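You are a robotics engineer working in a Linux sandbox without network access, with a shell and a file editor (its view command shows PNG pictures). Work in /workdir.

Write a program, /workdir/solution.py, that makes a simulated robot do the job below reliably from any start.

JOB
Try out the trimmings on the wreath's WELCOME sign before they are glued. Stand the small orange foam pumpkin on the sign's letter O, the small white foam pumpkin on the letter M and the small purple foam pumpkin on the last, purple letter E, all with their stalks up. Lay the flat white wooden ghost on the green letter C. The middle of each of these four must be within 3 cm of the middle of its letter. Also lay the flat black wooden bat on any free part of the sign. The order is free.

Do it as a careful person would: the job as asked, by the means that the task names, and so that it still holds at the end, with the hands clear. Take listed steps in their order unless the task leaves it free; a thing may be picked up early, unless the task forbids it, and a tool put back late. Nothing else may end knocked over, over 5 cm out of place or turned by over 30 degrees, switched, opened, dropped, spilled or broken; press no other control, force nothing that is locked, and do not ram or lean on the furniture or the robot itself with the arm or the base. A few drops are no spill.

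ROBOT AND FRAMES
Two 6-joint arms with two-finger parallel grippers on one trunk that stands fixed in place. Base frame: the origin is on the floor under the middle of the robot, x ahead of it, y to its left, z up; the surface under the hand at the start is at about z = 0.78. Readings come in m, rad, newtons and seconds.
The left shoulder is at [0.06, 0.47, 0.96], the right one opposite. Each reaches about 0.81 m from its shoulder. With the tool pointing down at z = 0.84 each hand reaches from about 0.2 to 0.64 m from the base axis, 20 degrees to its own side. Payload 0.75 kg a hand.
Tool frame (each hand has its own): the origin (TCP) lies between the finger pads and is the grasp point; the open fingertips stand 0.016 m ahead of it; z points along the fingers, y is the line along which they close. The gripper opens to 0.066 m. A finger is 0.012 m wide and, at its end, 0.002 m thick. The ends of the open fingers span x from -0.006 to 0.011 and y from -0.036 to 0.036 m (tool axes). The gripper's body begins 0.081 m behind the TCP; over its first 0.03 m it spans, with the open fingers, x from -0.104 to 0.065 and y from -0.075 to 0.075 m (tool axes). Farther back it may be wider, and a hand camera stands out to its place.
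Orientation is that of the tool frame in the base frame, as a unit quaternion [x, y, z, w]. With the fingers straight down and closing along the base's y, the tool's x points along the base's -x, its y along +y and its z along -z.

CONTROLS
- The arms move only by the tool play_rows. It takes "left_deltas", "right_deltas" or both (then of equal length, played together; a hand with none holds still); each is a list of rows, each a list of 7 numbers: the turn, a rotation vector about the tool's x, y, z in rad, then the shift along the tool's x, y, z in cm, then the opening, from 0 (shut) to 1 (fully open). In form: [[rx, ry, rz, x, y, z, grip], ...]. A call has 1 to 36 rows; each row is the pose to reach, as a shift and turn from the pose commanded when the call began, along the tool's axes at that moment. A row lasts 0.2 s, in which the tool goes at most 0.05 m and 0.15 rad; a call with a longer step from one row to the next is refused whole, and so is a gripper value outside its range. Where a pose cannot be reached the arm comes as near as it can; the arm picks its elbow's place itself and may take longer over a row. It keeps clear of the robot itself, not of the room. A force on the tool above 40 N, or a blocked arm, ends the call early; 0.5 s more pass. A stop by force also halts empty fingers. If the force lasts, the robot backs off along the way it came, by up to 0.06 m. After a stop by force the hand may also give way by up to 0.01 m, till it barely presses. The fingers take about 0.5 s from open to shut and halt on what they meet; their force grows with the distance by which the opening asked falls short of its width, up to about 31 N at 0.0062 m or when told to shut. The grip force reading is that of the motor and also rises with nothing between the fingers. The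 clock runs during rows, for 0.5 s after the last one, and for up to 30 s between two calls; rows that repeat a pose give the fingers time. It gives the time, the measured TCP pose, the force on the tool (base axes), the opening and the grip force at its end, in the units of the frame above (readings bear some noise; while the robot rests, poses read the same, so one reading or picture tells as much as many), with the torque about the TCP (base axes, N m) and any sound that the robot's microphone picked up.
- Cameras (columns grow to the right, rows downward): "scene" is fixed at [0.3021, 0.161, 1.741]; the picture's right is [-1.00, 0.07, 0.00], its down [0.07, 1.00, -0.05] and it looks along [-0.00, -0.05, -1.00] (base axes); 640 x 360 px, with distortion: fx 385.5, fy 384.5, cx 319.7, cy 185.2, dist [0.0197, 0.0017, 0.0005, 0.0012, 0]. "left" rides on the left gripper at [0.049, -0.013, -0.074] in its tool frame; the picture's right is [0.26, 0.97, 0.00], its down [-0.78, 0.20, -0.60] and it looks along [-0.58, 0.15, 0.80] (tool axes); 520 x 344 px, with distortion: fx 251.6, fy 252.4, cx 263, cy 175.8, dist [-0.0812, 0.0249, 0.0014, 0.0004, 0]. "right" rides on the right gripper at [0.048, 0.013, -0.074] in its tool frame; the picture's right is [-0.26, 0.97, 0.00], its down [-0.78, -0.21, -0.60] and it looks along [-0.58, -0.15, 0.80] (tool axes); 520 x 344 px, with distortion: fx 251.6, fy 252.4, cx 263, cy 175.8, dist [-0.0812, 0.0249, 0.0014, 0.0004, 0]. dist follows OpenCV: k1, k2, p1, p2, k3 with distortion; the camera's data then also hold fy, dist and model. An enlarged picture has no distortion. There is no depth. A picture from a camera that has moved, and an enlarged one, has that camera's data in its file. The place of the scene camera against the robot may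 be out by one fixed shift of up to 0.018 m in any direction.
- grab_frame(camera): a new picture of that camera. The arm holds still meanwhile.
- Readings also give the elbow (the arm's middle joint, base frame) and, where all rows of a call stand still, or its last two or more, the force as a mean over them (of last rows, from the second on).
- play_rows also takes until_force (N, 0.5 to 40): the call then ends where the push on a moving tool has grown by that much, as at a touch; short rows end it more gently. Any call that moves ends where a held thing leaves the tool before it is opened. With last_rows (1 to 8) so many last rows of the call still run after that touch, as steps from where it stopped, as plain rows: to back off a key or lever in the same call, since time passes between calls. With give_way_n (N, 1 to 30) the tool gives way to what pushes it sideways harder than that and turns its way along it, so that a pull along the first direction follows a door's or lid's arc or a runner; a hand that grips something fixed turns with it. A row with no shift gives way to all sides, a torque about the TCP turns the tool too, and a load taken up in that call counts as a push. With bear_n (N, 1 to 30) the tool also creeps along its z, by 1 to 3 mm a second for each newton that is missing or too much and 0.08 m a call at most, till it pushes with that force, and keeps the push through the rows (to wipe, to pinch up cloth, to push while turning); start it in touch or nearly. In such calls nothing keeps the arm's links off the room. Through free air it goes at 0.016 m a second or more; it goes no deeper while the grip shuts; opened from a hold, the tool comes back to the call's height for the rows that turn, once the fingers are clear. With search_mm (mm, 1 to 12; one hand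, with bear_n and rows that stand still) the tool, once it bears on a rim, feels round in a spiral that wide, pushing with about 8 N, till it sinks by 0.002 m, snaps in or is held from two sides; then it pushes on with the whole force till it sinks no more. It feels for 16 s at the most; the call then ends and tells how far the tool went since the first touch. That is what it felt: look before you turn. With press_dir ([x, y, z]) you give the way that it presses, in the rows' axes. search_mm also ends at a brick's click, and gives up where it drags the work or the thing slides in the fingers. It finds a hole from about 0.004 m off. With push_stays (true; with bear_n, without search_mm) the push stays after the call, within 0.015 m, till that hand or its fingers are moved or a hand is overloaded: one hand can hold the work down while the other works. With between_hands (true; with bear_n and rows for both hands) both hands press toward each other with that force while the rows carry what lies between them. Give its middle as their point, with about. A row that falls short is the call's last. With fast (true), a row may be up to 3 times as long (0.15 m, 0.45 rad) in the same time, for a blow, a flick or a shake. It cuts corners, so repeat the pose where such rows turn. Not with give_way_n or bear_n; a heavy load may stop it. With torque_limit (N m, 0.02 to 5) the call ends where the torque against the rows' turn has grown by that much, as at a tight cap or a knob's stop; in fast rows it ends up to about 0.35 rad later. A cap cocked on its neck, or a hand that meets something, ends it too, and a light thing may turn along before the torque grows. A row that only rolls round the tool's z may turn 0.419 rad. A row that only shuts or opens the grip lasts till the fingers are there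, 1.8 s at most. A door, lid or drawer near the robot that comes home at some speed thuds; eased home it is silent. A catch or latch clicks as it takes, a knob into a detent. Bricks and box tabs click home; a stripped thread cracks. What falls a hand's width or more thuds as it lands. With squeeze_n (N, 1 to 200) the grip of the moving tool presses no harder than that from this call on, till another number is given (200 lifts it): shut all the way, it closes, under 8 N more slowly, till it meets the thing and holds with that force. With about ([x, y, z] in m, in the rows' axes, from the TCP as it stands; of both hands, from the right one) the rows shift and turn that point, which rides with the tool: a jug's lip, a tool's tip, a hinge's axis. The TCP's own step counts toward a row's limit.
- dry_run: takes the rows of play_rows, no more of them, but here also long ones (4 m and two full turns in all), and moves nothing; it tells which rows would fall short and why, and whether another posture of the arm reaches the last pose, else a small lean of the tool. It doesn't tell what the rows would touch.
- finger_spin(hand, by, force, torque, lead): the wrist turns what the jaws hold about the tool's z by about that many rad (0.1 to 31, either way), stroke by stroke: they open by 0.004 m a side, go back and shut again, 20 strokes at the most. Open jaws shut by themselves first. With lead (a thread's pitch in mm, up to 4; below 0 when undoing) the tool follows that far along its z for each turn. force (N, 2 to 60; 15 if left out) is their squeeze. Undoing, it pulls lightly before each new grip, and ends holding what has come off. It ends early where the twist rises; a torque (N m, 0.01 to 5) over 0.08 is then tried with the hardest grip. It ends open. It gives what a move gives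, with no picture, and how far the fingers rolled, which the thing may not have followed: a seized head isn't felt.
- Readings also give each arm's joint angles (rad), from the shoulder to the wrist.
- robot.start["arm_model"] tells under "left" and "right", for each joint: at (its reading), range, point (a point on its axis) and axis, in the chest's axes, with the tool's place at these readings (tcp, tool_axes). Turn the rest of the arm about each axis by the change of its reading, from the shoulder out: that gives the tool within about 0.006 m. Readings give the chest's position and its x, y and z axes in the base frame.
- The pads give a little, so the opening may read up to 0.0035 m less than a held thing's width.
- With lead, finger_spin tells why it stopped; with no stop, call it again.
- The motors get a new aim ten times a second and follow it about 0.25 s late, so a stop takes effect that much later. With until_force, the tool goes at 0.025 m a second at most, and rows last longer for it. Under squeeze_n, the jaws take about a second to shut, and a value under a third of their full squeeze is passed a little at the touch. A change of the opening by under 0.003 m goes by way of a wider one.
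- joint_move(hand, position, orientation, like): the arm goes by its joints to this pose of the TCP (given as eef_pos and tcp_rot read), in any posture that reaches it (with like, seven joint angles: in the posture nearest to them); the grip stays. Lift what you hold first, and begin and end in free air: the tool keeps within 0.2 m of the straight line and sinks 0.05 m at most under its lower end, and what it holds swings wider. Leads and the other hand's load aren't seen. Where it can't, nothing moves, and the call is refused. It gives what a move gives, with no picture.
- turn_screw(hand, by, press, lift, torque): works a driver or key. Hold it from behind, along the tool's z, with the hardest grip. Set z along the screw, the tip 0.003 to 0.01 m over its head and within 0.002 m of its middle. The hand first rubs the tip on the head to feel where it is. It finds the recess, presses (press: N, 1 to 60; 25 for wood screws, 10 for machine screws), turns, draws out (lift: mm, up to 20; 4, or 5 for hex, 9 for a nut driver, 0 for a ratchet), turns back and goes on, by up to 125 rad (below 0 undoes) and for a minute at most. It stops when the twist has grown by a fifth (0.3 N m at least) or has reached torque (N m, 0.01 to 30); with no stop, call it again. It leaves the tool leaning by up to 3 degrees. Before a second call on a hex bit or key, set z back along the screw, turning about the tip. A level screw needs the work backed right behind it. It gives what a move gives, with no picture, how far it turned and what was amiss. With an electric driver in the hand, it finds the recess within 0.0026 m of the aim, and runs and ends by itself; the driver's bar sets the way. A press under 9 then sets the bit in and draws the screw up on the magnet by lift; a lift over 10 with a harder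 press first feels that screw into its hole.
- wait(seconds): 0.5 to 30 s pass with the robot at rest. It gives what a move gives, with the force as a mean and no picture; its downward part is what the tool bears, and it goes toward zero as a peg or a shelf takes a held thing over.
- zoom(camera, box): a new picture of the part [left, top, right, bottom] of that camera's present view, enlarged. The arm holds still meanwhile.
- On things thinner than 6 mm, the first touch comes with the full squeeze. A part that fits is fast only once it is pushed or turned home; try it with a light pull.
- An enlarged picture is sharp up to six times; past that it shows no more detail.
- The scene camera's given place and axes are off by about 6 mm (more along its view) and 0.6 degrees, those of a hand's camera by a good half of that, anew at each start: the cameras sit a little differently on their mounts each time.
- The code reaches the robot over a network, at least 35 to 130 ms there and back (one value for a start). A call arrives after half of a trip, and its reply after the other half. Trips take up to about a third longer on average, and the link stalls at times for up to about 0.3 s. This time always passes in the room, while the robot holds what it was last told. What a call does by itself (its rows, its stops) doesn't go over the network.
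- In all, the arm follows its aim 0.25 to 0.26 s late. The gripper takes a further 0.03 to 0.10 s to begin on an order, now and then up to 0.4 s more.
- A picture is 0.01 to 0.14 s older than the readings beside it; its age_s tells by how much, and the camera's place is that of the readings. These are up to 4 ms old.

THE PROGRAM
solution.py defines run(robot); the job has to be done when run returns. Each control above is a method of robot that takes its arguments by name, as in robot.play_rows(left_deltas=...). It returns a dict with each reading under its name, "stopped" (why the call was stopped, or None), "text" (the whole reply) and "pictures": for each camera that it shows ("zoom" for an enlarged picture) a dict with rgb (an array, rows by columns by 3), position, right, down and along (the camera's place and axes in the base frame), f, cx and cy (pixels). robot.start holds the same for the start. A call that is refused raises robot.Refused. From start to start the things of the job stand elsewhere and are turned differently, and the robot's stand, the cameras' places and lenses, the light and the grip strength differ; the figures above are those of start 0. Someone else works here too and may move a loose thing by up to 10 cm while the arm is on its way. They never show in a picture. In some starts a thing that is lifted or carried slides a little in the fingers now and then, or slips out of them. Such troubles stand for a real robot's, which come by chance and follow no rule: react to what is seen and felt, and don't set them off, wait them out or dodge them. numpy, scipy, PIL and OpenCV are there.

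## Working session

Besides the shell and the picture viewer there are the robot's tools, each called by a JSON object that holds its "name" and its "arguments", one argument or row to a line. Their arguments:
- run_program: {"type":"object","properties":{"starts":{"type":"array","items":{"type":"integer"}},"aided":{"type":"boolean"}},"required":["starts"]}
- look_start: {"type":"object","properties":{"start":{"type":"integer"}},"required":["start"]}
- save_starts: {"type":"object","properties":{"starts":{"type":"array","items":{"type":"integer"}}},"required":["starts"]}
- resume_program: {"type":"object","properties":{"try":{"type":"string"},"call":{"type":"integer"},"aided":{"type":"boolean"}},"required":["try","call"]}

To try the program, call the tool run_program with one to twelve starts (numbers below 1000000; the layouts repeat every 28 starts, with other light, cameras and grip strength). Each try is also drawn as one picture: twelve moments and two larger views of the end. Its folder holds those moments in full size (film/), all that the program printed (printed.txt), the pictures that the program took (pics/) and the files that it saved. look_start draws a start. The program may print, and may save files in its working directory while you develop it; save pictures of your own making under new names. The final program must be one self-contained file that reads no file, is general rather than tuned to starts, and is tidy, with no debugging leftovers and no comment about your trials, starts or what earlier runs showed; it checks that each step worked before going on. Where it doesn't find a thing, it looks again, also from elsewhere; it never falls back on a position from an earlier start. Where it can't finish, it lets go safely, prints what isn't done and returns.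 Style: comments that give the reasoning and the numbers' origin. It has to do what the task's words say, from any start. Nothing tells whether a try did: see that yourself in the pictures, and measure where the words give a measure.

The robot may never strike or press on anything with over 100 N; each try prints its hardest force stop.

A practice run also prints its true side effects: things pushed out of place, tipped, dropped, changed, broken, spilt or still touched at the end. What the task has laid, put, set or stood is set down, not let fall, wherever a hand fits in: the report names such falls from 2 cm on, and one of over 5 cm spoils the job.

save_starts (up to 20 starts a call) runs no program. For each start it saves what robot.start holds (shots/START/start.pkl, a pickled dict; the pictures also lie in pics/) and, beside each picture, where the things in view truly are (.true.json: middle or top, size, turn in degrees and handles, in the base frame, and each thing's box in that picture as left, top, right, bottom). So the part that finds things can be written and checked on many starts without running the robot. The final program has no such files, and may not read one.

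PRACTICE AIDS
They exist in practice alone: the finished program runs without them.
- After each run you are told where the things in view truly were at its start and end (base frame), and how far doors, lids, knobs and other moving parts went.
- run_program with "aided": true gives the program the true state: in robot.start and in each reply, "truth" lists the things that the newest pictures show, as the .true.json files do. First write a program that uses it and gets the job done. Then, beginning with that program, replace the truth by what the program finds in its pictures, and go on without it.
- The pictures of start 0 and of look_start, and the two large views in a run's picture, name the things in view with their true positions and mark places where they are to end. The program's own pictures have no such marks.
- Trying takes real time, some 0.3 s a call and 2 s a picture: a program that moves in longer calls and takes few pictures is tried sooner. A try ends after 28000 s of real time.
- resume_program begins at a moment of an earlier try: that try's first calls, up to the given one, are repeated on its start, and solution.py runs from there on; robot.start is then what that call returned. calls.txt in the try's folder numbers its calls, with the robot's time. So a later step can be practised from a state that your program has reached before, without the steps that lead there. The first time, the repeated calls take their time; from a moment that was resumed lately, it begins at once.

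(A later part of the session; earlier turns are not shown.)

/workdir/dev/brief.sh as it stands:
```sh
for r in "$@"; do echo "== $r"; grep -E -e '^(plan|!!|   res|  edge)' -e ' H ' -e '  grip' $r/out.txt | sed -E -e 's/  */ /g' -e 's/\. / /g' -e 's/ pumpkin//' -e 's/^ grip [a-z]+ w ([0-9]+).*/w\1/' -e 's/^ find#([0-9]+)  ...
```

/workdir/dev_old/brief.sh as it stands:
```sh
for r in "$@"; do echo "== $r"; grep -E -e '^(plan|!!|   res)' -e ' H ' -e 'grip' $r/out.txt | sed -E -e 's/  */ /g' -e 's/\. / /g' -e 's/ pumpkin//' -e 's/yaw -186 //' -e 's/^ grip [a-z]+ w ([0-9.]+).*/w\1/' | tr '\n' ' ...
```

{"name": "run_program", "arguments": {
  "starts": [57,73,76,70,72,65,77,80,82,78,71,83]
}}

```text
start 57: the program ran to its end; ended at 420 s after 212 calls; force stops 0; side effects: none; picture: runs/015_start57/film.png
truly, at the start (base frame, m): wooden ghost middle [0.324, 0.228, 0.781], turned 171.0 degrees; welcome sign middle [0.534, 0.06, 0.783], turned -90.0 degrees; wooden bat middle [0.503, 0.375, 0.781], turned -48.0 degrees; foam pumpkin middle [0.368, -0.21, 0.804], turned 65.0 degrees; sign face top [0.534, -0.062, 0.784], turned -91.0 degrees; foam pumpkin middle [0.401, 0.108, 0.804], turned -99.0 degrees; foam pumpkin middle [0.462, -0.395, 0.804], turned 94.0 degrees
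truly, at the end (base frame, m): wooden ghost middle [0.535, 0.06, 0.786], turned -140.0 degrees; welcome sign middle [0.534, 0.06, 0.783], turned -90.0 degrees; wooden bat middle [0.539, 0.194, 0.786], turned -41.0 degrees; foam pumpkin middle [0.542, -0.076, 0.809], turned 136.0 degrees; sign face top [0.534, -0.062, 0.784], turned -91.0 degrees; foam pumpkin middle [0.538, -0.004, 0.809], turned -131.0 degrees; foam pumpkin middle [0.543, -0.134, 0.809], turned 114.0 degrees
Fetching the white pumpkin: it is no longer where it was
Fetching the orange pumpkin: it is no longer where it was
solution.py:244: RuntimeWarning: invalid value encountered in divide
  return summed(field * valid, kernel) / kernel.sum()
All five trimmings are in place.

start 73: the program ran to its end; ended at 694 s after 389 calls; force stops 8, the hardest at 40 N; side effects: none; picture: runs/015_start73/film.png
truly, at the start (base frame, m): wooden ghost middle [0.276, 0.152, 0.781], turned 5.0 degrees; welcome sign middle [0.463, 0.019, 0.783], turned 82.0 degrees; wooden bat middle [0.425, 0.357, 0.781], turned -140.0 degrees; foam pumpkin middle [0.276, -0.176, 0.804], turned 28.0 degrees; sign face top [0.48, 0.139, 0.784], turned 81.0 degrees; foam pumpkin middle [0.297, -0.006, 0.804], turned 16.0 degrees; foam pumpkin middle [0.416, -0.373, 0.804], turned 97.0 degrees; tied mesh curl middle [0.776, 0.158, 0.824], its own corners [[0.758, 0.218, 0.803], [0.824, 0.131, 0.826], [0.809, 0.116, 0.824], [0.72, 0.172, 0.812]], 82% lying open
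truly, at the end (base frame, m): wooden ghost middle [0.461, 0.021, 0.786], turned 40.0 degrees; welcome sign middle [0.463, 0.019, 0.783], turned 82.0 degrees; wooden bat middle [0.435, -0.074, 0.785], turned 122.0 degrees; foam pumpkin middle [0.278, -0.187, 0.804], turned 28.0 degrees; sign face top [0.48, 0.139, 0.784], turned 81.0 degrees; foam pumpkin middle [0.47, 0.081, 0.809], turned 13.0 degrees; foam pumpkin middle [0.476, 0.214, 0.809], turned 140.0 degrees
Fetching the ghost: it is no longer where it was
Fetching the white pumpkin: stopped in row 8 (left hand): the force on the tool passed its limit at 40 N (the readings are from after the stop); the commanded pose is now the measured one
Parking the left hand: stopped in row 2 (left hand): the force on the tool passed its limit at 40 N (the readings are from after the stop); the commanded pose is now the measured one
solution.py:244: RuntimeWarning: invalid value encountered in divide
  return summed(field * valid, kernel) / kernel.sum()
Fetching the white pumpkin: stopped in row 3 (left hand): the force on the tool passed its limit at 40 N (the readings are from after the stop); the commanded pose is now the measured one
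Fetching the white pumpkin: stopped in row 7 (left hand): the force on the tool passed its limit at 40 N (the readings are from after the stop); the commanded pose is now the measured one
Fetching the white pumpkin: stopped in row 8 (left hand): the force on the tool passed its limit at 40 N (the readings are from after the stop); the commanded pose is now the measured one
Fetching the white pumpkin: stopped in row 4 (left hand): the force on the tool passed its limit at 40 N (the readings are from after the stop); the commanded pose is now the measured one
Fetching the white pumpkin: stopped in row 8 (left hand): the force on the tool passed its limit at 40 N (the readings are from after the stop); the commanded pose is now the measured one
Fetching the white pumpkin: it does not stay put
Fetching the white pumpkin: it does not stay put
Not in place: white pumpkin

start 76: the program ran to its end; ended at 310 s after 162 calls; force stops 0; side effects: none; picture: runs/015_start76/film.png
truly, at the start (base frame, m): wooden ghost middle [0.366, 0.155, 0.781], turned -112.0 degrees; welcome sign middle [0.484, 0.06, 0.783], turned -90.0 degrees; wooden bat middle [0.271, 0.424, 0.781], turned -92.0 degrees; foam pumpkin middle [0.336, -0.163, 0.804], turned -176.0 degrees; sign face top [0.484, -0.062, 0.784], turned -91.0 degrees; foam pumpkin middle [0.352, 0.063, 0.804], turned -87.0 degrees; foam pumpkin middle [0.43, -0.234, 0.804], turned -59.0 degrees
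truly, at the end (base frame, m): wooden ghost middle [0.488, 0.059, 0.786], turned -132.0 degrees; welcome sign middle [0.485, 0.06, 0.783], turned -90.0 degrees; wooden bat middle [0.487, 0.169, 0.786], turned -40.0 degrees; foam pumpkin middle [0.493, -0.074, 0.809], turned -145.0 degrees; sign face top [0.484, -0.062, 0.784], turned -91.0 degrees; foam pumpkin middle [0.489, -0.005, 0.809], turned -96.0 degrees; foam pumpkin middle [0.498, -0.133, 0.809], turned -60.0 degrees
All five trimmings are in place.

start 70: the program ran to its end; ended at 364 s after 173 calls; force stops 0; side effects: none; picture: runs/015_start70/film.png
truly, at the start (base frame, m): wooden ghost middle [0.231, 0.139, 0.781], turned -170.0 degrees; welcome sign middle [0.405, 0.072, 0.783], turned 92.0 degrees; wooden bat middle [0.261, 0.369, 0.781], turned 155.0 degrees; foam pumpkin middle [0.22, -0.096, 0.804], turned -80.0 degrees; sign face top [0.402, 0.193, 0.784], turned 91.0 degrees; foam pumpkin middle [0.242, 0.015, 0.804], turned -99.0 degrees; foam pumpkin middle [0.34, -0.327, 0.804], turned -82.0 degrees; tied mesh curl middle [0.726, 0.208, 0.824], its own corners [[0.708, 0.268, 0.803], [0.774, 0.181, 0.826], [0.759, 0.166, 0.824], [0.67, 0.222, 0.812]], 82% lying open; tied mesh curl middle [0.75, 0.144, 0.832], its own corners [[0.747, 0.171, 0.834], [0.78, 0.161, 0.832], [0.772, 0.135, 0.828], [0.721, 0.115, 0.819]], 100% lying open; tied mesh curl middle [0.758, 0.055, 0.814], its own corners [[0.771, 0.044, 0.81], [0.77, 0.086, 0.813], [0.754, 0.08, 0.812], [0.743, 0.027, 0.81]], 100% lying open
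truly, at the end (base frame, m): wooden ghost middle [0.403, 0.074, 0.785], turned -167.0 degrees; welcome sign middle [0.404, 0.072, 0.783], turned 91.0 degrees; wooden bat middle [0.403, -0.006, 0.785], turned -180.0 degrees; foam pumpkin middle [0.39, 0.206, 0.808], turned -146.0 degrees; sign face top [0.402, 0.193, 0.784], turned 91.0 degrees; foam pumpkin middle [0.4, 0.137, 0.808], turned -128.0 degrees; foam pumpkin middle [0.384, 0.265, 0.808], turned -50.0 degrees; flat striped mesh piece middle [0.562, 0.65, 0.782], its own corners [[0.467, 0.777, 0.787], [0.467, 0.523, 0.79], [0.657, 0.523, 0.79], [0.657, 0.777, 0.787]], 100% lying open
All five trimmings are in place.

start 72: the program ran to its end; ended at 371 s after 187 calls; force stops 0; side effects: none; picture: runs/015_start72/film.png
truly, at the start (base frame, m): wooden ghost middle [0.422, 0.105, 0.781], turned 89.0 degrees; welcome sign middle [0.534, 0.06, 0.783], turned -90.0 degrees; wooden bat middle [0.435, 0.386, 0.781], turned -106.0 degrees; foam pumpkin middle [0.342, -0.114, 0.804], turned -90.0 degrees; sign face top [0.534, -0.062, 0.784], turned -91.0 degrees; foam pumpkin middle [0.335, 0.13, 0.804], turned 58.0 degrees; foam pumpkin middle [0.407, -0.4, 0.804], turned 166.0 degrees
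truly, at the end (base frame, m): wooden ghost middle [0.538, 0.058, 0.786], turned 60.0 degrees; welcome sign middle [0.537, 0.055, 0.783], turned -90.0 degrees; wooden bat middle [0.535, 0.224, 0.786], turned 160.0 degrees; foam pumpkin middle [0.543, -0.085, 0.809], turned -78.0 degrees; sign face top [0.537, -0.066, 0.784], turned -90.0 degrees; foam pumpkin middle [0.54, -0.004, 0.809], turned 57.0 degrees; foam pumpkin middle [0.545, -0.14, 0.809], turned -174.0 degrees
All five trimmings are in place.

start 65: the program ran to its end; ended at 367 s after 179 calls; force stops 0; side effects: none; picture: runs/015_start65/film.png
truly, at the start (base frame, m): wooden ghost middle [0.287, 0.169, 0.781], turned -24.0 degrees; welcome sign middle [0.42, 0.035, 0.783], turned 86.0 degrees; wooden bat middle [0.281, 0.281, 0.781], turned 77.0 degrees; foam pumpkin middle [0.296, -0.202, 0.804], turned -122.0 degrees; sign face top [0.428, 0.157, 0.784], turned 86.0 degrees; foam pumpkin middle [0.261, 0.002, 0.804], turned -91.0 degrees; foam pumpkin middle [0.35, -0.366, 0.804], turned 9.0 degrees; tied mesh curl middle [0.727, 0.158, 0.824], its own corners [[0.708, 0.218, 0.803], [0.774, 0.131, 0.826], [0.759, 0.115, 0.824], [0.67, 0.172, 0.812]], 82% lying open; tied mesh curl middle [0.75, 0.094, 0.832], its own corners [[0.747, 0.121, 0.834], [0.78, 0.111, 0.832], [0.772, 0.085, 0.828], [0.721, 0.065, 0.819]], 100% lying open; tied mesh curl middle [0.763, 0.167, 0.834], its own corners [[0.766, 0.212, 0.806], [0.779, 0.121, 0.842], [0.775, 0.121, 0.844], [0.754, 0.21, 0.807]], 57% lying open; tied mesh curl middle [0.758, 0.005, 0.814], its own corners [[0.771, -0.006, 0.81], [0.77, 0.035, 0.813], [0.754, 0.03, 0.812], [0.743, -0.023, 0.81]], 100%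 lying open
truly, at the end (base frame, m): wooden ghost middle [0.421, 0.038, 0.786], turned -22.0 degrees; welcome sign middle [0.421, 0.036, 0.783], turned 86.0 degrees; wooden bat middle [0.399, -0.059, 0.785], turned 127.0 degrees; foam pumpkin middle [0.422, 0.158, 0.808], turned 6.0 degrees; sign face top [0.43, 0.157, 0.784], turned 85.0 degrees; foam pumpkin middle [0.423, 0.1, 0.808], turned -94.0 degrees; foam pumpkin middle [0.416, 0.234, 0.808], turned 55.0 degrees; flat striped mesh piece middle [0.562, 0.6, 0.782], its own corners [[0.467, 0.727, 0.787], [0.467, 0.473, 0.79], [0.657, 0.473, 0.79], [0.658, 0.727, 0.787]], 100% lying open; small bowl middle [0.61, -0.73, 0.801], turned -90.0 degrees
All five trimmings are in place.

start 77: the program ran to its end; ended at 347 s after 192 calls; force stops 0; side effects: none; picture: runs/015_start77/film.png
truly, at the start (base frame, m): wooden ghost middle [0.227, 0.213, 0.781], turned -84.0 degrees; welcome sign middle [0.447, 0.048, 0.783], turned -78.0 degrees; wooden bat middle [0.372, 0.396, 0.781], turned 16.0 degrees; foam pumpkin middle [0.252, -0.095, 0.804], turned 175.0 degrees; sign face top [0.472, -0.071, 0.785], turned -79.0 degrees; foam pumpkin middle [0.263, 0.085, 0.804], turned -73.0 degrees; foam pumpkin middle [0.414, -0.308, 0.804], turned -59.0 degrees
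truly, at the end (base frame, m): wooden ghost middle [0.453, 0.049, 0.786], turned -92.0 degrees; welcome sign middle [0.447, 0.048, 0.783], turned -78.0 degrees; wooden bat middle [0.419, 0.198, 0.786], turned -30.0 degrees; foam pumpkin middle [0.484, -0.088, 0.809], turned -145.0 degrees; sign face top [0.472, -0.071, 0.785], turned -79.0 degrees; foam pumpkin middle [0.466, -0.014, 0.809], turned -64.0 degrees; foam pumpkin middle [0.501, -0.136, 0.809], turned -58.0 degrees; flat striped mesh piece middle [0.562, 0.65, 0.782], its own corners [[0.467, 0.777, 0.787], [0.467, 0.523, 0.79], [0.657, 0.523, 0.79], [0.658, 0.777, 0.787]], 100% lying open; small bowl middle [0.61, -0.68, 0.801], turned -90.0 degrees
Fetching the white pumpkin: it is no longer where it was
Fetching the white pumpkin: it is no longer where it was
All five trimmings are in place.

start 80: the program ran to its end; ended at 411 s after 198 calls; force stops 3, the hardest at 40 N; side effects: none; picture: runs/015_start80/film.png
truly, at the start (base frame, m): wooden ghost middle [0.298, 0.265, 0.781], turned 85.0 degrees; welcome sign middle [0.479, 0.077, 0.783], turned 90.0 degrees; wooden bat middle [0.412, 0.472, 0.781], turned 9.0 degrees; foam pumpkin middle [0.293, -0.034, 0.804], turned 6.0 degrees; sign face top [0.479, 0.199, 0.784], turned 89.0 degrees; foam pumpkin middle [0.332, 0.034, 0.804], turned 81.0 degrees; foam pumpkin middle [0.356, -0.172, 0.804], turned -82.0 degrees; tied mesh curl middle [0.777, 0.258, 0.824], its own corners [[0.758, 0.318, 0.803], [0.824, 0.231, 0.826], [0.809, 0.215, 0.824], [0.72, 0.272, 0.812]], 82% lying open; tied mesh curl middle [0.813, 0.267, 0.834], its own corners [[0.816, 0.312, 0.806], [0.829, 0.221, 0.842], [0.825, 0.221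, 0.844], [0.804, 0.31, 0.807]], 57% lying open; tied mesh curl middle [0.8, 0.194, 0.832], its own corners [[0.797, 0.221, 0.834], [0.831, 0.211, 0.832], [0.822, 0.185, 0.828], [0.771, 0.165, 0.819]], 100% lying open; flat striped mesh piece middle [0.612, 0.7, 0.782], its own corners [[0.517, 0.827, 0.787], [0.517, 0.573, 0.79], [0.707, 0.573, 0.79], [0.708, 0.827, 0.787]], 100% lying open; tied mesh curl middle [0.815, 0.17, 0.871], its own corners [[0.781, 0.158, 0.878], [0.821, 0.209, 0.853], [0.838, 0.196, 0.862], [0.803, 0.145, 0.887]], 32% lying open
truly, at the end (base frame, m): wooden ghost middle [0.473, 0.084, 0.786], turned 59.0 degrees; welcome sign middle [0.478, 0.078, 0.783], turned 90.0 degrees; wooden bat middle [0.463, -0.016, 0.785], turned -65.0 degrees; foam pumpkin middle [0.472, 0.207, 0.808], turned 24.0 degrees; sign face top [0.479, 0.2, 0.784], turned 89.0 degrees; foam pumpkin middle [0.476, 0.145, 0.808], turned 81.0 degrees; foam pumpkin middle [0.464, 0.27, 0.808], turned -71.0 degrees; flat striped mesh piece middle [0.612, 0.7, 0.782], its own corners [[0.517, 0.827, 0.787], [0.517, 0.573, 0.79], [0.707, 0.573, 0.79], [0.708, 0.827, 0.787]], 100% lying open
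Fetching the ghost: it is no longer where it was
solution.py:244: RuntimeWarning: invalid value encountered in divide
  return summed(field * valid, kernel) / kernel.sum()
Fetching the purple pumpkin: stopped in row 9 (left hand): the force on the tool passed its limit at 40 N (the readings are from after the stop); the commanded pose is now the measured one
Parking the left hand: stopped in row 3 (left hand): the force on the tool passed its limit at 40 N (the readings are from after the stop); the commanded pose is now the measured one
All five trimmings are in place.

start 82: the program ran to its end; ended at 339 s after 189 calls; force stops 0; side effects: none; picture: runs/015_start82/film.png
truly, at the start (base frame, m): wooden ghost middle [0.393, 0.275, 0.781], turned -79.0 degrees; welcome sign middle [0.515, 0.247, 0.783], turned -96.0 degrees; wooden bat middle [0.388, 0.467, 0.781], turned 19.0 degrees; foam pumpkin middle [0.401, -0.076, 0.804], turned -171.0 degrees; sign face top [0.503, 0.127, 0.784], turned -96.0 degrees; foam pumpkin middle [0.328, 0.155, 0.804], turned -6.0 degrees; foam pumpkin middle [0.501, -0.167, 0.804], turned -144.0 degrees
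truly, at the end (base frame, m): wooden ghost middle [0.528, 0.256, 0.786], turned -109.0 degrees; welcome sign middle [0.526, 0.255, 0.783], turned -95.0 degrees; wooden bat middle [0.54, 0.424, 0.786], turned 0.0 degrees; foam pumpkin middle [0.518, 0.129, 0.808], turned 174.0 degrees; sign face top [0.516, 0.134, 0.784], turned -95.0 degrees; foam pumpkin middle [0.524, 0.198, 0.808], turned -40.0 degrees; foam pumpkin middle [0.517, 0.055, 0.808], turned -134.0 degrees
All five trimmings are in place.

start 78: the program ran to its end; ended at 348 s after 183 calls; force stops 0; side effects: none; picture: runs/015_start78/film.png
truly, at the start (base frame, m): wooden ghost middle [0.231, 0.208, 0.781], turned -83.0 degrees; welcome sign middle [0.425, 0.221, 0.783], turned -93.0 degrees; wooden bat middle [0.253, 0.414, 0.781], turned -68.0 degrees; foam pumpkin middle [0.229, -0.051, 0.804], turned -127.0 degrees; sign face top [0.418, 0.1, 0.784], turned -94.0 degrees; foam pumpkin middle [0.258, 0.096, 0.804], turned 97.0 degrees; foam pumpkin middle [0.36, -0.196, 0.804], turned -9.0 degrees
truly, at the end (base frame, m): wooden ghost middle [0.429, 0.221, 0.786], turned -81.0 degrees; welcome sign middle [0.425, 0.221, 0.783], turned -93.0 degrees; wooden bat middle [0.429, 0.316, 0.786], turned -29.0 degrees; foam pumpkin middle [0.425, 0.096, 0.808], turned 173.0 degrees; sign face top [0.418, 0.1, 0.784], turned -94.0 degrees; foam pumpkin middle [0.428, 0.158, 0.808], turned 58.0 degrees; foam pumpkin middle [0.421, 0.017, 0.808], turned -10.0 degrees; flat striped mesh piece middle [0.562, 0.7, 0.782], its own corners [[0.467, 0.827, 0.787], [0.467, 0.573, 0.79], [0.657, 0.573, 0.79], [0.658, 0.827, 0.787]], 100% lying open; small bowl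 middle [0.61, -0.63, 0.801], turned -90.0 degrees
Fetching the bat: stopped in row 10 (left hand): the held thing left the tool; the commanded pose is now the measured one
All five trimmings are in place.

start 71: the program ran to its end; ended at 370 s after 185 calls; force stops 0; side effects: none; picture: runs/015_start71/film.png
truly, at the start (base frame, m): wooden ghost middle [0.256, 0.078, 0.781], turned -5.0 degrees; welcome sign middle [0.428, 0.06, 0.783], turned 90.0 degrees; wooden bat middle [0.239, 0.156, 0.781], turned 150.0 degrees; foam pumpkin middle [0.266, -0.195, 0.804], turned 45.0 degrees; sign face top [0.428, 0.181, 0.784], turned 89.0 degrees; foam pumpkin middle [0.243, -0.024, 0.804], turned -86.0 degrees; foam pumpkin middle [0.422, -0.37, 0.804], turned 100.0 degrees
truly, at the end (base frame, m): wooden ghost middle [0.427, 0.059, 0.786], turned -11.0 degrees; welcome sign middle [0.43, 0.056, 0.783], turned 90.0 degrees; wooden bat middle [0.415, -0.04, 0.785], turned 133.0 degrees; foam pumpkin middle [0.414, 0.181, 0.808], turned 176.0 degrees; sign face top [0.43, 0.178, 0.784], turned 89.0 degrees; foam pumpkin middle [0.422, 0.122, 0.808], turned -116.0 degrees; foam pumpkin middle [0.408, 0.252, 0.808], turned 132.0 degrees; flat striped mesh piece middle [0.562, 0.6, 0.782], its own corners [[0.467, 0.727, 0.787], [0.467, 0.473, 0.79], [0.657, 0.473, 0.79], [0.657, 0.727, 0.787]], 100% lying open; small bowl middle [0.61, -0.73, 0.801], turned -90.0 degrees
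All five trimmings are in place.

start 83: the program ran to its end; ended at 354 s after 176 calls; force stops 0; side effects: none; picture: runs/015_start83/film.png
truly, at the start (base frame, m): wooden ghost middle [0.327, 0.196, 0.781], turned 108.0 degrees; welcome sign middle [0.453, 0.075, 0.783], turned 78.0 degrees; wooden bat middle [0.389, 0.486, 0.781], turned 100.0 degrees; foam pumpkin middle [0.275, -0.152, 0.804], turned 104.0 degrees; sign face top [0.478, 0.194, 0.784], turned 77.0 degrees; foam pumpkin middle [0.321, 0.054, 0.804], turned 88.0 degrees; foam pumpkin middle [0.483, -0.317, 0.804], turned 131.0 degrees
truly, at the end (base frame, m): wooden ghost middle [0.45, 0.077, 0.786], turned 49.0 degrees; welcome sign middle [0.453, 0.075, 0.783], turned 78.0 degrees; wooden bat middle [0.422, -0.002, 0.785], turned 120.0 degrees; foam pumpkin middle [0.476, 0.205, 0.809], turned 84.0 degrees; sign face top [0.478, 0.194, 0.784], turned 77.0 degrees; foam pumpkin middle [0.463, 0.138, 0.809], turned 77.0 degrees; foam pumpkin middle [0.481, 0.268, 0.809], turned 161.0 degrees; flat striped mesh piece middle [0.612, 0.7, 0.782], its own corners [[0.517, 0.827, 0.787], [0.517, 0.573, 0.79], [0.707, 0.573, 0.79], [0.707, 0.827, 0.787]], 100% lying open
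All five trimmings are in place.
```

```bash
cd /workdir; bash dev/brief.sh runs/015_*
```

```text
== runs/015_start57
 edge 0.286  res [0.8 0.7 0.6 0.5] tips [ 0.4 0.4 -0.2 -0.3]  res [0.9 0.8 1.3 0.8] tips [ 0.1 0.1 -0.5 0.2] | ghost 6.0 left [-98 0] #7:0.94 #8:0.94 w40 w40 w55 | purple 0.4 right [10 10] #16:1.03 #17:1.04 w49 w49 w66 | white 1.0 right [40 20] #25:1.02 #26:1.06 #27:1.01 w47 w47 w66 | white 1.8 right [100 25] #35:0.84 | white 1.3 right [50 25] #42:0.90 #43:0.80 w47 w47 w66 | orange 3.1 left [-50 30] #51:0.84 #52:0.82 | orange 3.2 left [-30 30] #59:0.85 #60:0.83 #61:0.87 #62:0.85 w47 w47 w66 | bat 0.1 left [-47 0] #70:0.93 #71:0.93 w34 w34 w49 
Fetching the white pumpkin: it is no longer where it was
Fetching the orange pumpkin: it is no longer where it was
solution.py:244: RuntimeWarning: invalid value encountered in divide
  return summed(field * valid, kernel) / kernel.sum()
All five trimmings are in place.
== runs/015_start65
 edge 0.204  res [0.2 0.2 0.6 0.5] tips [ 0.1 -0.4 -0.1 0.4]  res [0.6 0.6 0.6 0.7] tips [ 0.2 -0.1 -0.3 0.3] | ghost 0.6 left [-113 0] #7:0.82 #8:0.82 w41 w41 w55 | purple 5.5 right [20 0] relay True #16:1.09 #17:1.03 w46 w46 w65 | purple 0.6 left [-60 15] #25:1.00 #26:0.99 w48 w48 w65 | white 5.4 left [-70 35] #34:0.89 #35:0.90 #36:0.88 w48 w47 w65 | orange 0.7 left [-70 0] #44:1.09 #45:1.12 #46:1.11 w47 w47 w65 | bat 1.5 left [-102.5 0] #54:0.93 #55:0.92 w34 w34 w49 
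All five trimmings are in place.
== runs/015_start70
 edge 0.206  res [0.4 0.9 1 0.5] tips [ 0 -0 0.1 -0.1]  res [1.2 1.2 0.6 0.4] tips [ 0.1 -0.1 -0 -0 ] | ghost 5.7 left [-41 0] #7:0.93 #8:0.95 w45 w45 w60 | purple 4.8 right [30 0] relay True #16:1.11 #17:1.08 w47 w47 w65 | purple 0.2 left [-60 5] #25:1.06 #26:1.01 w48 w48 w65 | white 2.1 left [0 5] #34:1.07 #35:1.07 w46 w46 w65 | orange 0.3 left [-20 0] #43:1.13 #44:1.11 w48 w48 w65 | bat 0.7 left [-25.5 0] #52:0.94 #53:0.94 w35 w34 w49 
All five trimmings are in place.
== runs/015_start71
 edge 0.207  res [0.5 0.7 0.7 0.6] tips [ 0.3 -0.1 -0.1 0.2]  res [1.1 1.3 0.5 0.4] tips [ 0.3 -0.2 -0.2 0.5] | ghost 0.3 left [-94 0] #7:0.82 #8:0.82 w41 w41 w54 | purple 5.6 right [20 0] relay True #16:1.07 #17:1.00 w45 w45 w66 | purple 0.6 left [-60 15] #25:0.96 #26:0.96 w47 w47 w65 | white 5.5 left [-70 35] #34:0.85 #35:0.86 #36:0.84 w47 w47 w65 | orange 0.6 left [-30 0] #44:1.08 #45:1.03 w49 w49 w66 | bat 1.4 left [-30.5 0] #53:0.94 #54:0.94 w35 w35 w50 
All five trimmings are in place.
== runs/015_start72
 edge 0.305  res [0.4 1 0.6 0.3] tips [ 0.1 0.2 -0.1 -0.1]  res [0.3 0.6 0.8 0.4] tips [ 0.1 0.2 -0.4 -0 ] | ghost 1.6 left [-1 0] #7:0.90 #8:0.89 w41 w41 w55 | purple 0.4 right [10 10] #16:0.95 #17:0.95 w47 w47 w65 | white 0.8 right [50 15] #25:1.01 #26:0.98 w45 w45 w65 | white 1.7 right [90 20] #34:0.84 #35:0.85 #36:0.70 w45 w45 w65 | orange 1.8 left [-50 25] #44:0.85 #45:0.81 w47 w47 w65 | bat 0.8 left [73.5 0] #53:0.95 #54:0.95 w35 w34 w49 
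All five trimmings are in place.
== runs/015_start73
 edge 0.255  res [0.6 0.5 0.8 0.5] tips [-0 0.2 0.1 -0.6]  res [0.3 0.6 1 0.6] tips [ 0.2 -0.2 -0.3 0.2] | ghost 4.7 left [-86 0] #7:0.91 #8:0.49 | ghost 0.9 left [-81 0] #15:0.85 #16:0.87 w41 w41 w55 | purple 6.1 right [10 0] relay True #24:1.10 #25:1.06 w49 w49 w65 | purple 0.7 left [-60 20] #33:0.85 #34:0.86 w47 w47 w65 | white 1.4 left [-80 25] #42:0.87 #43:0.94 #44:0.93 !! ['stopped in row 8 (left hand): the force on the tool passed its limit at 40 N '] t 263.0 w65 !! ['stopped in row 2 (left hand): the force on the tool passed its limit at 40 N '] t 267.7 | white 1.8 left [-90 25] #51:0.87 #52:0.90 #53:0.96 #54:0.95 #55:0.95 !! ['stopped in row 7 (left hand): the force on the tool passed its limit at 40 N '] t 312.1 !! ['stopped in row 3 (left hand): the force on the tool passed its limit at 40 N '] t 313.1 | white 3.2 left [-70 25] #62:0.91 #63:0.90 #64:0.94 #65:0.86 !! ['stopped in row 7 (left hand): the force on the tool passed its limit at 40 N '] t 353.2 w65 | white 3.3 left [-90 25] #72:0.91 #73:0.98 #74:0.93 !! ['stopped in row 8 (left hand): the force on the tool passed its limit at 40 N '] t 396.3 w65 | white 4.0 left [-110 30] | orange 2.3 left [-60 0] #81:1.06 #82:1.02 w47 w47 w65 | white 4.0 left [-110 30] #90:0.88 #91:0.84 #92:0.92 #93:0.89 #94:0.88 w46 !! ['stopped in row 4 (left hand): the force on the tool passed its limit at 40 N '] t 484.5 w65 | white 5.5 left [-50 30] | bat 1.9 left [38.5 0] #101:0.94 #102:0.94 w34 w34 w50 | white 5.5 left [-50 30] #110:0.90 #111:0.88 #112:0.89 #113:0.88 !! ['stopped in row 8 (left hand): the force on the tool passed its limit at 40 N '] t 582.9 w65 | white 5.5 left [-50 30] #120:0.87 #121:0.85 #122:0.86 #123:0.96 #124:0.90 #125:0.90 #126:0.85 | white 7.0 left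 [-50 30] #133:0.92 #134:0.88 #135:0.92 #136:0.87 #137:0.87 #138:0.90 #139:0.88 
Fetching the ghost: it is no longer where it was
Fetching the white pumpkin: stopped in row 8 (left hand): the force on the tool passed its limit at 40 N (the readings are from after the stop); the c
Parking the left hand: stopped in row 2 (left hand): the force on the tool passed its limit at 40 N (the readings are from after the stop); the comman
solution.py:244: RuntimeWarning: invalid value encountered in divide
  return summed(field * valid, kernel) / kernel.sum()
Fetching the white pumpkin: stopped in row 3 (left hand): the force on the tool passed its limit at 40 N (the readings are from after the stop); the c
Fetching the white pumpkin: stopped in row 7 (left hand): the force on the tool passed its limit at 40 N (the readings are from after the stop); the c
Fetching the white pumpkin: stopped in row 8 (left hand): the force on the tool passed its limit at 40 N (the readings are from after the stop); the c
Fetching the white pumpkin: stopped in row 4 (left hand): the force on the tool passed its limit at 40 N (the readings are from after the stop); the c
Fetching the white pumpkin: stopped in row 8 (left hand): the force on the tool passed its limit at 40 N (the readings are from after the stop); the c
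Fetching the white pumpkin: it does not stay put
Fetching the white pumpkin: it does not stay put
Not in place: white pumpkin
== runs/015_start76
 edge 0.261  res [0.4 0.7 0.7 0.2] tips [ 0.3 0.3 -0.2 -0.3]  res [1.1 0.4 0.9 0.5] tips [ 0 -0.5 -0.4 0.6] | ghost 0.3 left [-22.5 0] #7:0.95 #8:0.95 w41 w41 w54 | purple 0.0 right [30 0] #16:1.06 #17:1.01 w49 w49 w65 | white 0.5 right [50 10] #25:1.05 #26:1.01 w48 w48 w65 | orange 1.8 left [-50 20] #34:0.88 #35:0.85 w47 w47 w65 | bat 5.4 left [-92 0] #43:0.89 #44:0.90 w34 w34 w50 
All five trimmings are in place.
== runs/015_start77
 edge 0.195  res [0.4 0.7 0.8 0.8] tips [ 0.5 0.1 -0.4 0.2]  res [0.9 0.3 0.9 0.6] tips [ 0.2 0.4 -0.4 -0.1] | ghost 2.7 left [-32 0] #7:0.83 #8:0.85 w45 w45 w60 | purple 0.2 right [20 0] #16:1.01 #17:0.97 w47 w47 w65 | white 0.6 right [80 10] #25:0.94 #26:0.99 #27:0.00u0 | white 0.7 right [100 10] #34:0.95 #35:1.01 #36:0.00u0 | white 0.8 right [50 10] #43:0.99 #44:1.00 #45:0.94 w46 w46 w66 | orange 0.7 right [70 15] #53:0.88 #54:0.81 w47 w47 w66 | bat 0.2 left [15.5 0] #62:0.92 #63:0.95 w34 w34 w49 
Fetching the white pumpkin: it is no longer where it was
Fetching the white pumpkin: it is no longer where it was
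All five trimmings are in place.
== runs/015_start78
 edge 0.204  res [0.3 1 0.4 0.6] tips [ 0.4 -0.1 -0.2 0.2]  res [0.9 1.2 0.5 0.6] tips [ 0.2 -0.7 -0.3 0.9] | ghost 1.2 left [-30.5 0] #7:0.76 #8:0.82 w45 w45 w60 | purple 0.5 right [40 15] #16:1.08 #17:1.01 w45 w45 w66 | white 0.6 left [0 0.] #25:1.00 #26:0.98 w49 w49 w66 | orange 0.3 left [-40 0] #34:1.10 #35:1.09 w48 w48 w66 | bat 0.6 left [-68 0] #43:0.91 #44:0.91 w34 !! ['stopped in row 10 (left hand): the held thing left the tool'] t 286.6 w50 | bat 0.2 left [-57 0] #51:0.93 #52:0.94 w34 w34 w49 
Fetching the bat: stopped in row 10 (left hand): the held thing left the tool; the commanded pose is now the measured one
All five trimmings are in place.
== runs/015_start80
 edge 0.249  res [0.6 0.7 0.3 0.4] tips [ 0.2 -0.1 0.1 0.3]  res [0.6 1.3 0.7 0.7] tips [ 0.3 0.1 -0.5 0 ] | ghost 0.5 left [-4.5 0] #7:0.95 #8:0.66 | ghost 0.4 left [-6 0] #15:0.95 #16:0.96 w41 w41 w54 | purple 4.3 left [-70 35] #24:0.94 #25:0.96 w48 !! ['stopped in row 4 (left hand): the force on the tool passed its limit at 40 N '] t 163.6 w65 !! ['stopped in row 9 (left hand): the force on the tool passed its limit at 40 N '] t 178.5 !! ['stopped in row 3 (left hand): the force on the tool passed its limit at 40 N '] t 179.5 | purple 6.0 right [50 10] relay True #32:1.07 #33:1.01 w48 w48 w65 | purple 0.6 left [-50 15] #41:0.97 #42:0.95 w48 w48 w66 | white 0.1 left [-80 0] #50:1.05 #51:1.08 w49 w49 w66 | orange 2.2 left [-60 0] #59:1.12 #60:1.10 w47 w47 w66 | bat 1.2 left [9 0] #68:0.95 #69:0.95 w34 w35 w50 
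Fetching the ghost: it is no longer where it was
solution.py:244: RuntimeWarning: invalid value encountered in divide
  return summed(field * valid, kernel) / kernel.sum()
Fetching the purple pumpkin: stopped in row 9 (left hand): the force on the tool passed its limit at 40 N (the readings are from after the stop); the 
Parking the left hand: stopped in row 3 (left hand): the force on the tool passed its limit at 40 N (the readings are from after the stop); the comman
All five trimmings are in place.
== runs/015_start82
 edge 0.326  res [0.9 2.1 1.7 1.3] tips [-0 0.3 -0 -0.4]  res [1.6 0.7 0.3 0.7] tips [-0.1 0.1 0 -0 ] | ghost 0.2 left [11 0] #7:0.95 #8:0.95 w41 w41 w55 | purple 2.1 right [30 30] #16:0.97 #17:0.94 w47 w47 w66 | white 0.4 left [-60 10] #25:1.01 #26:0.95 w45 w45 w66 | white 0.2 left [-50 0] #34:0.90 #35:0.85 w47 w47 w66 | orange 0.3 left [-50 0] #43:1.09 #44:1.01 w47 w47 w66 | bat 0.1 left [18.5 0] #52:0.94 #53:0.94 w34 w34 w49 
All five trimmings are in place.
== runs/015_start83
 edge 0.243  res [0.5 0.3 0.2 0.3] tips [ 0.2 -0 -0 -0 ]  res [0.6 0.8 0.7 0.5] tips [-0 -0.8 -0.1 0.8] | ghost 0.5 left [18 0] #7:0.83 #8:0.82 w41 w41 w55 | purple 5.2 right [20 5] relay True #16:1.01 #17:1.00 w47 w47 w66 | purple 0.4 left [-50 10] #25:1.08 #26:1.08 w49 w49 w66 | white 1.1 left [-70 20] #34:1.04 #35:1.01 w48 w48 w66 | orange 0.3 left [-60 0] #43:1.12 #44:1.11 w47 w47 w66 | bat 1.2 left [-80 0] #52:0.94 #53:0.94 w34 w34 w49 
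All five trimmings are in place.
```

```bash
cd /workdir; ls; ls dev runs; cat dev/build.sh; wc -l dev/p*.py
```

```text
dev
dev_old
m.png
m0.png
m12.png
m18.png
m2.png
m6.png
pics
runs
shots
solution.py
start0
dev:
brief.sh
build.sh
cols.py
crops.py
edge.py
err.py
errs.pkl
evalshots.py
fit.py
gains.py
geo.py
lag.py
p1_see.py
p2_arm.py
p3_job.py
p4_debug.py
plan28.py
showplan.py
sol.py
tips.py
weak.py
x_deck.py
x_lean.py
x_pinch.py

runs:
003_start3
004_start0
005_start0
006_start0
006_start12
006_start3
008_start0
009_start14
009_start16
009_start21
009_start3
010_start16
010_start21
011_start14
012_start21
013_start2
013_start9
014_start15
014_start4
014_start9
015_start57
015_start65
015_start70
015_start71
015_start72
015_start73
015_start76
015_start77
015_start78
015_start80
015_start82
015_start83
cd /workdir; cat dev/p1_see.py dev/p2_arm.py dev/p3_job.py dev/p4_debug.py > solution.py; echo "PICS=${1:-0}" >> solution.py; python3 -c "import solution"; cp solution.py dev/sol.py
  386 dev/p1_see.py
  288 dev/p2_arm.py
  522 dev/p3_job.py
   54 dev/p4_debug.py
   37 dev/plan28.py
 1287 total
```

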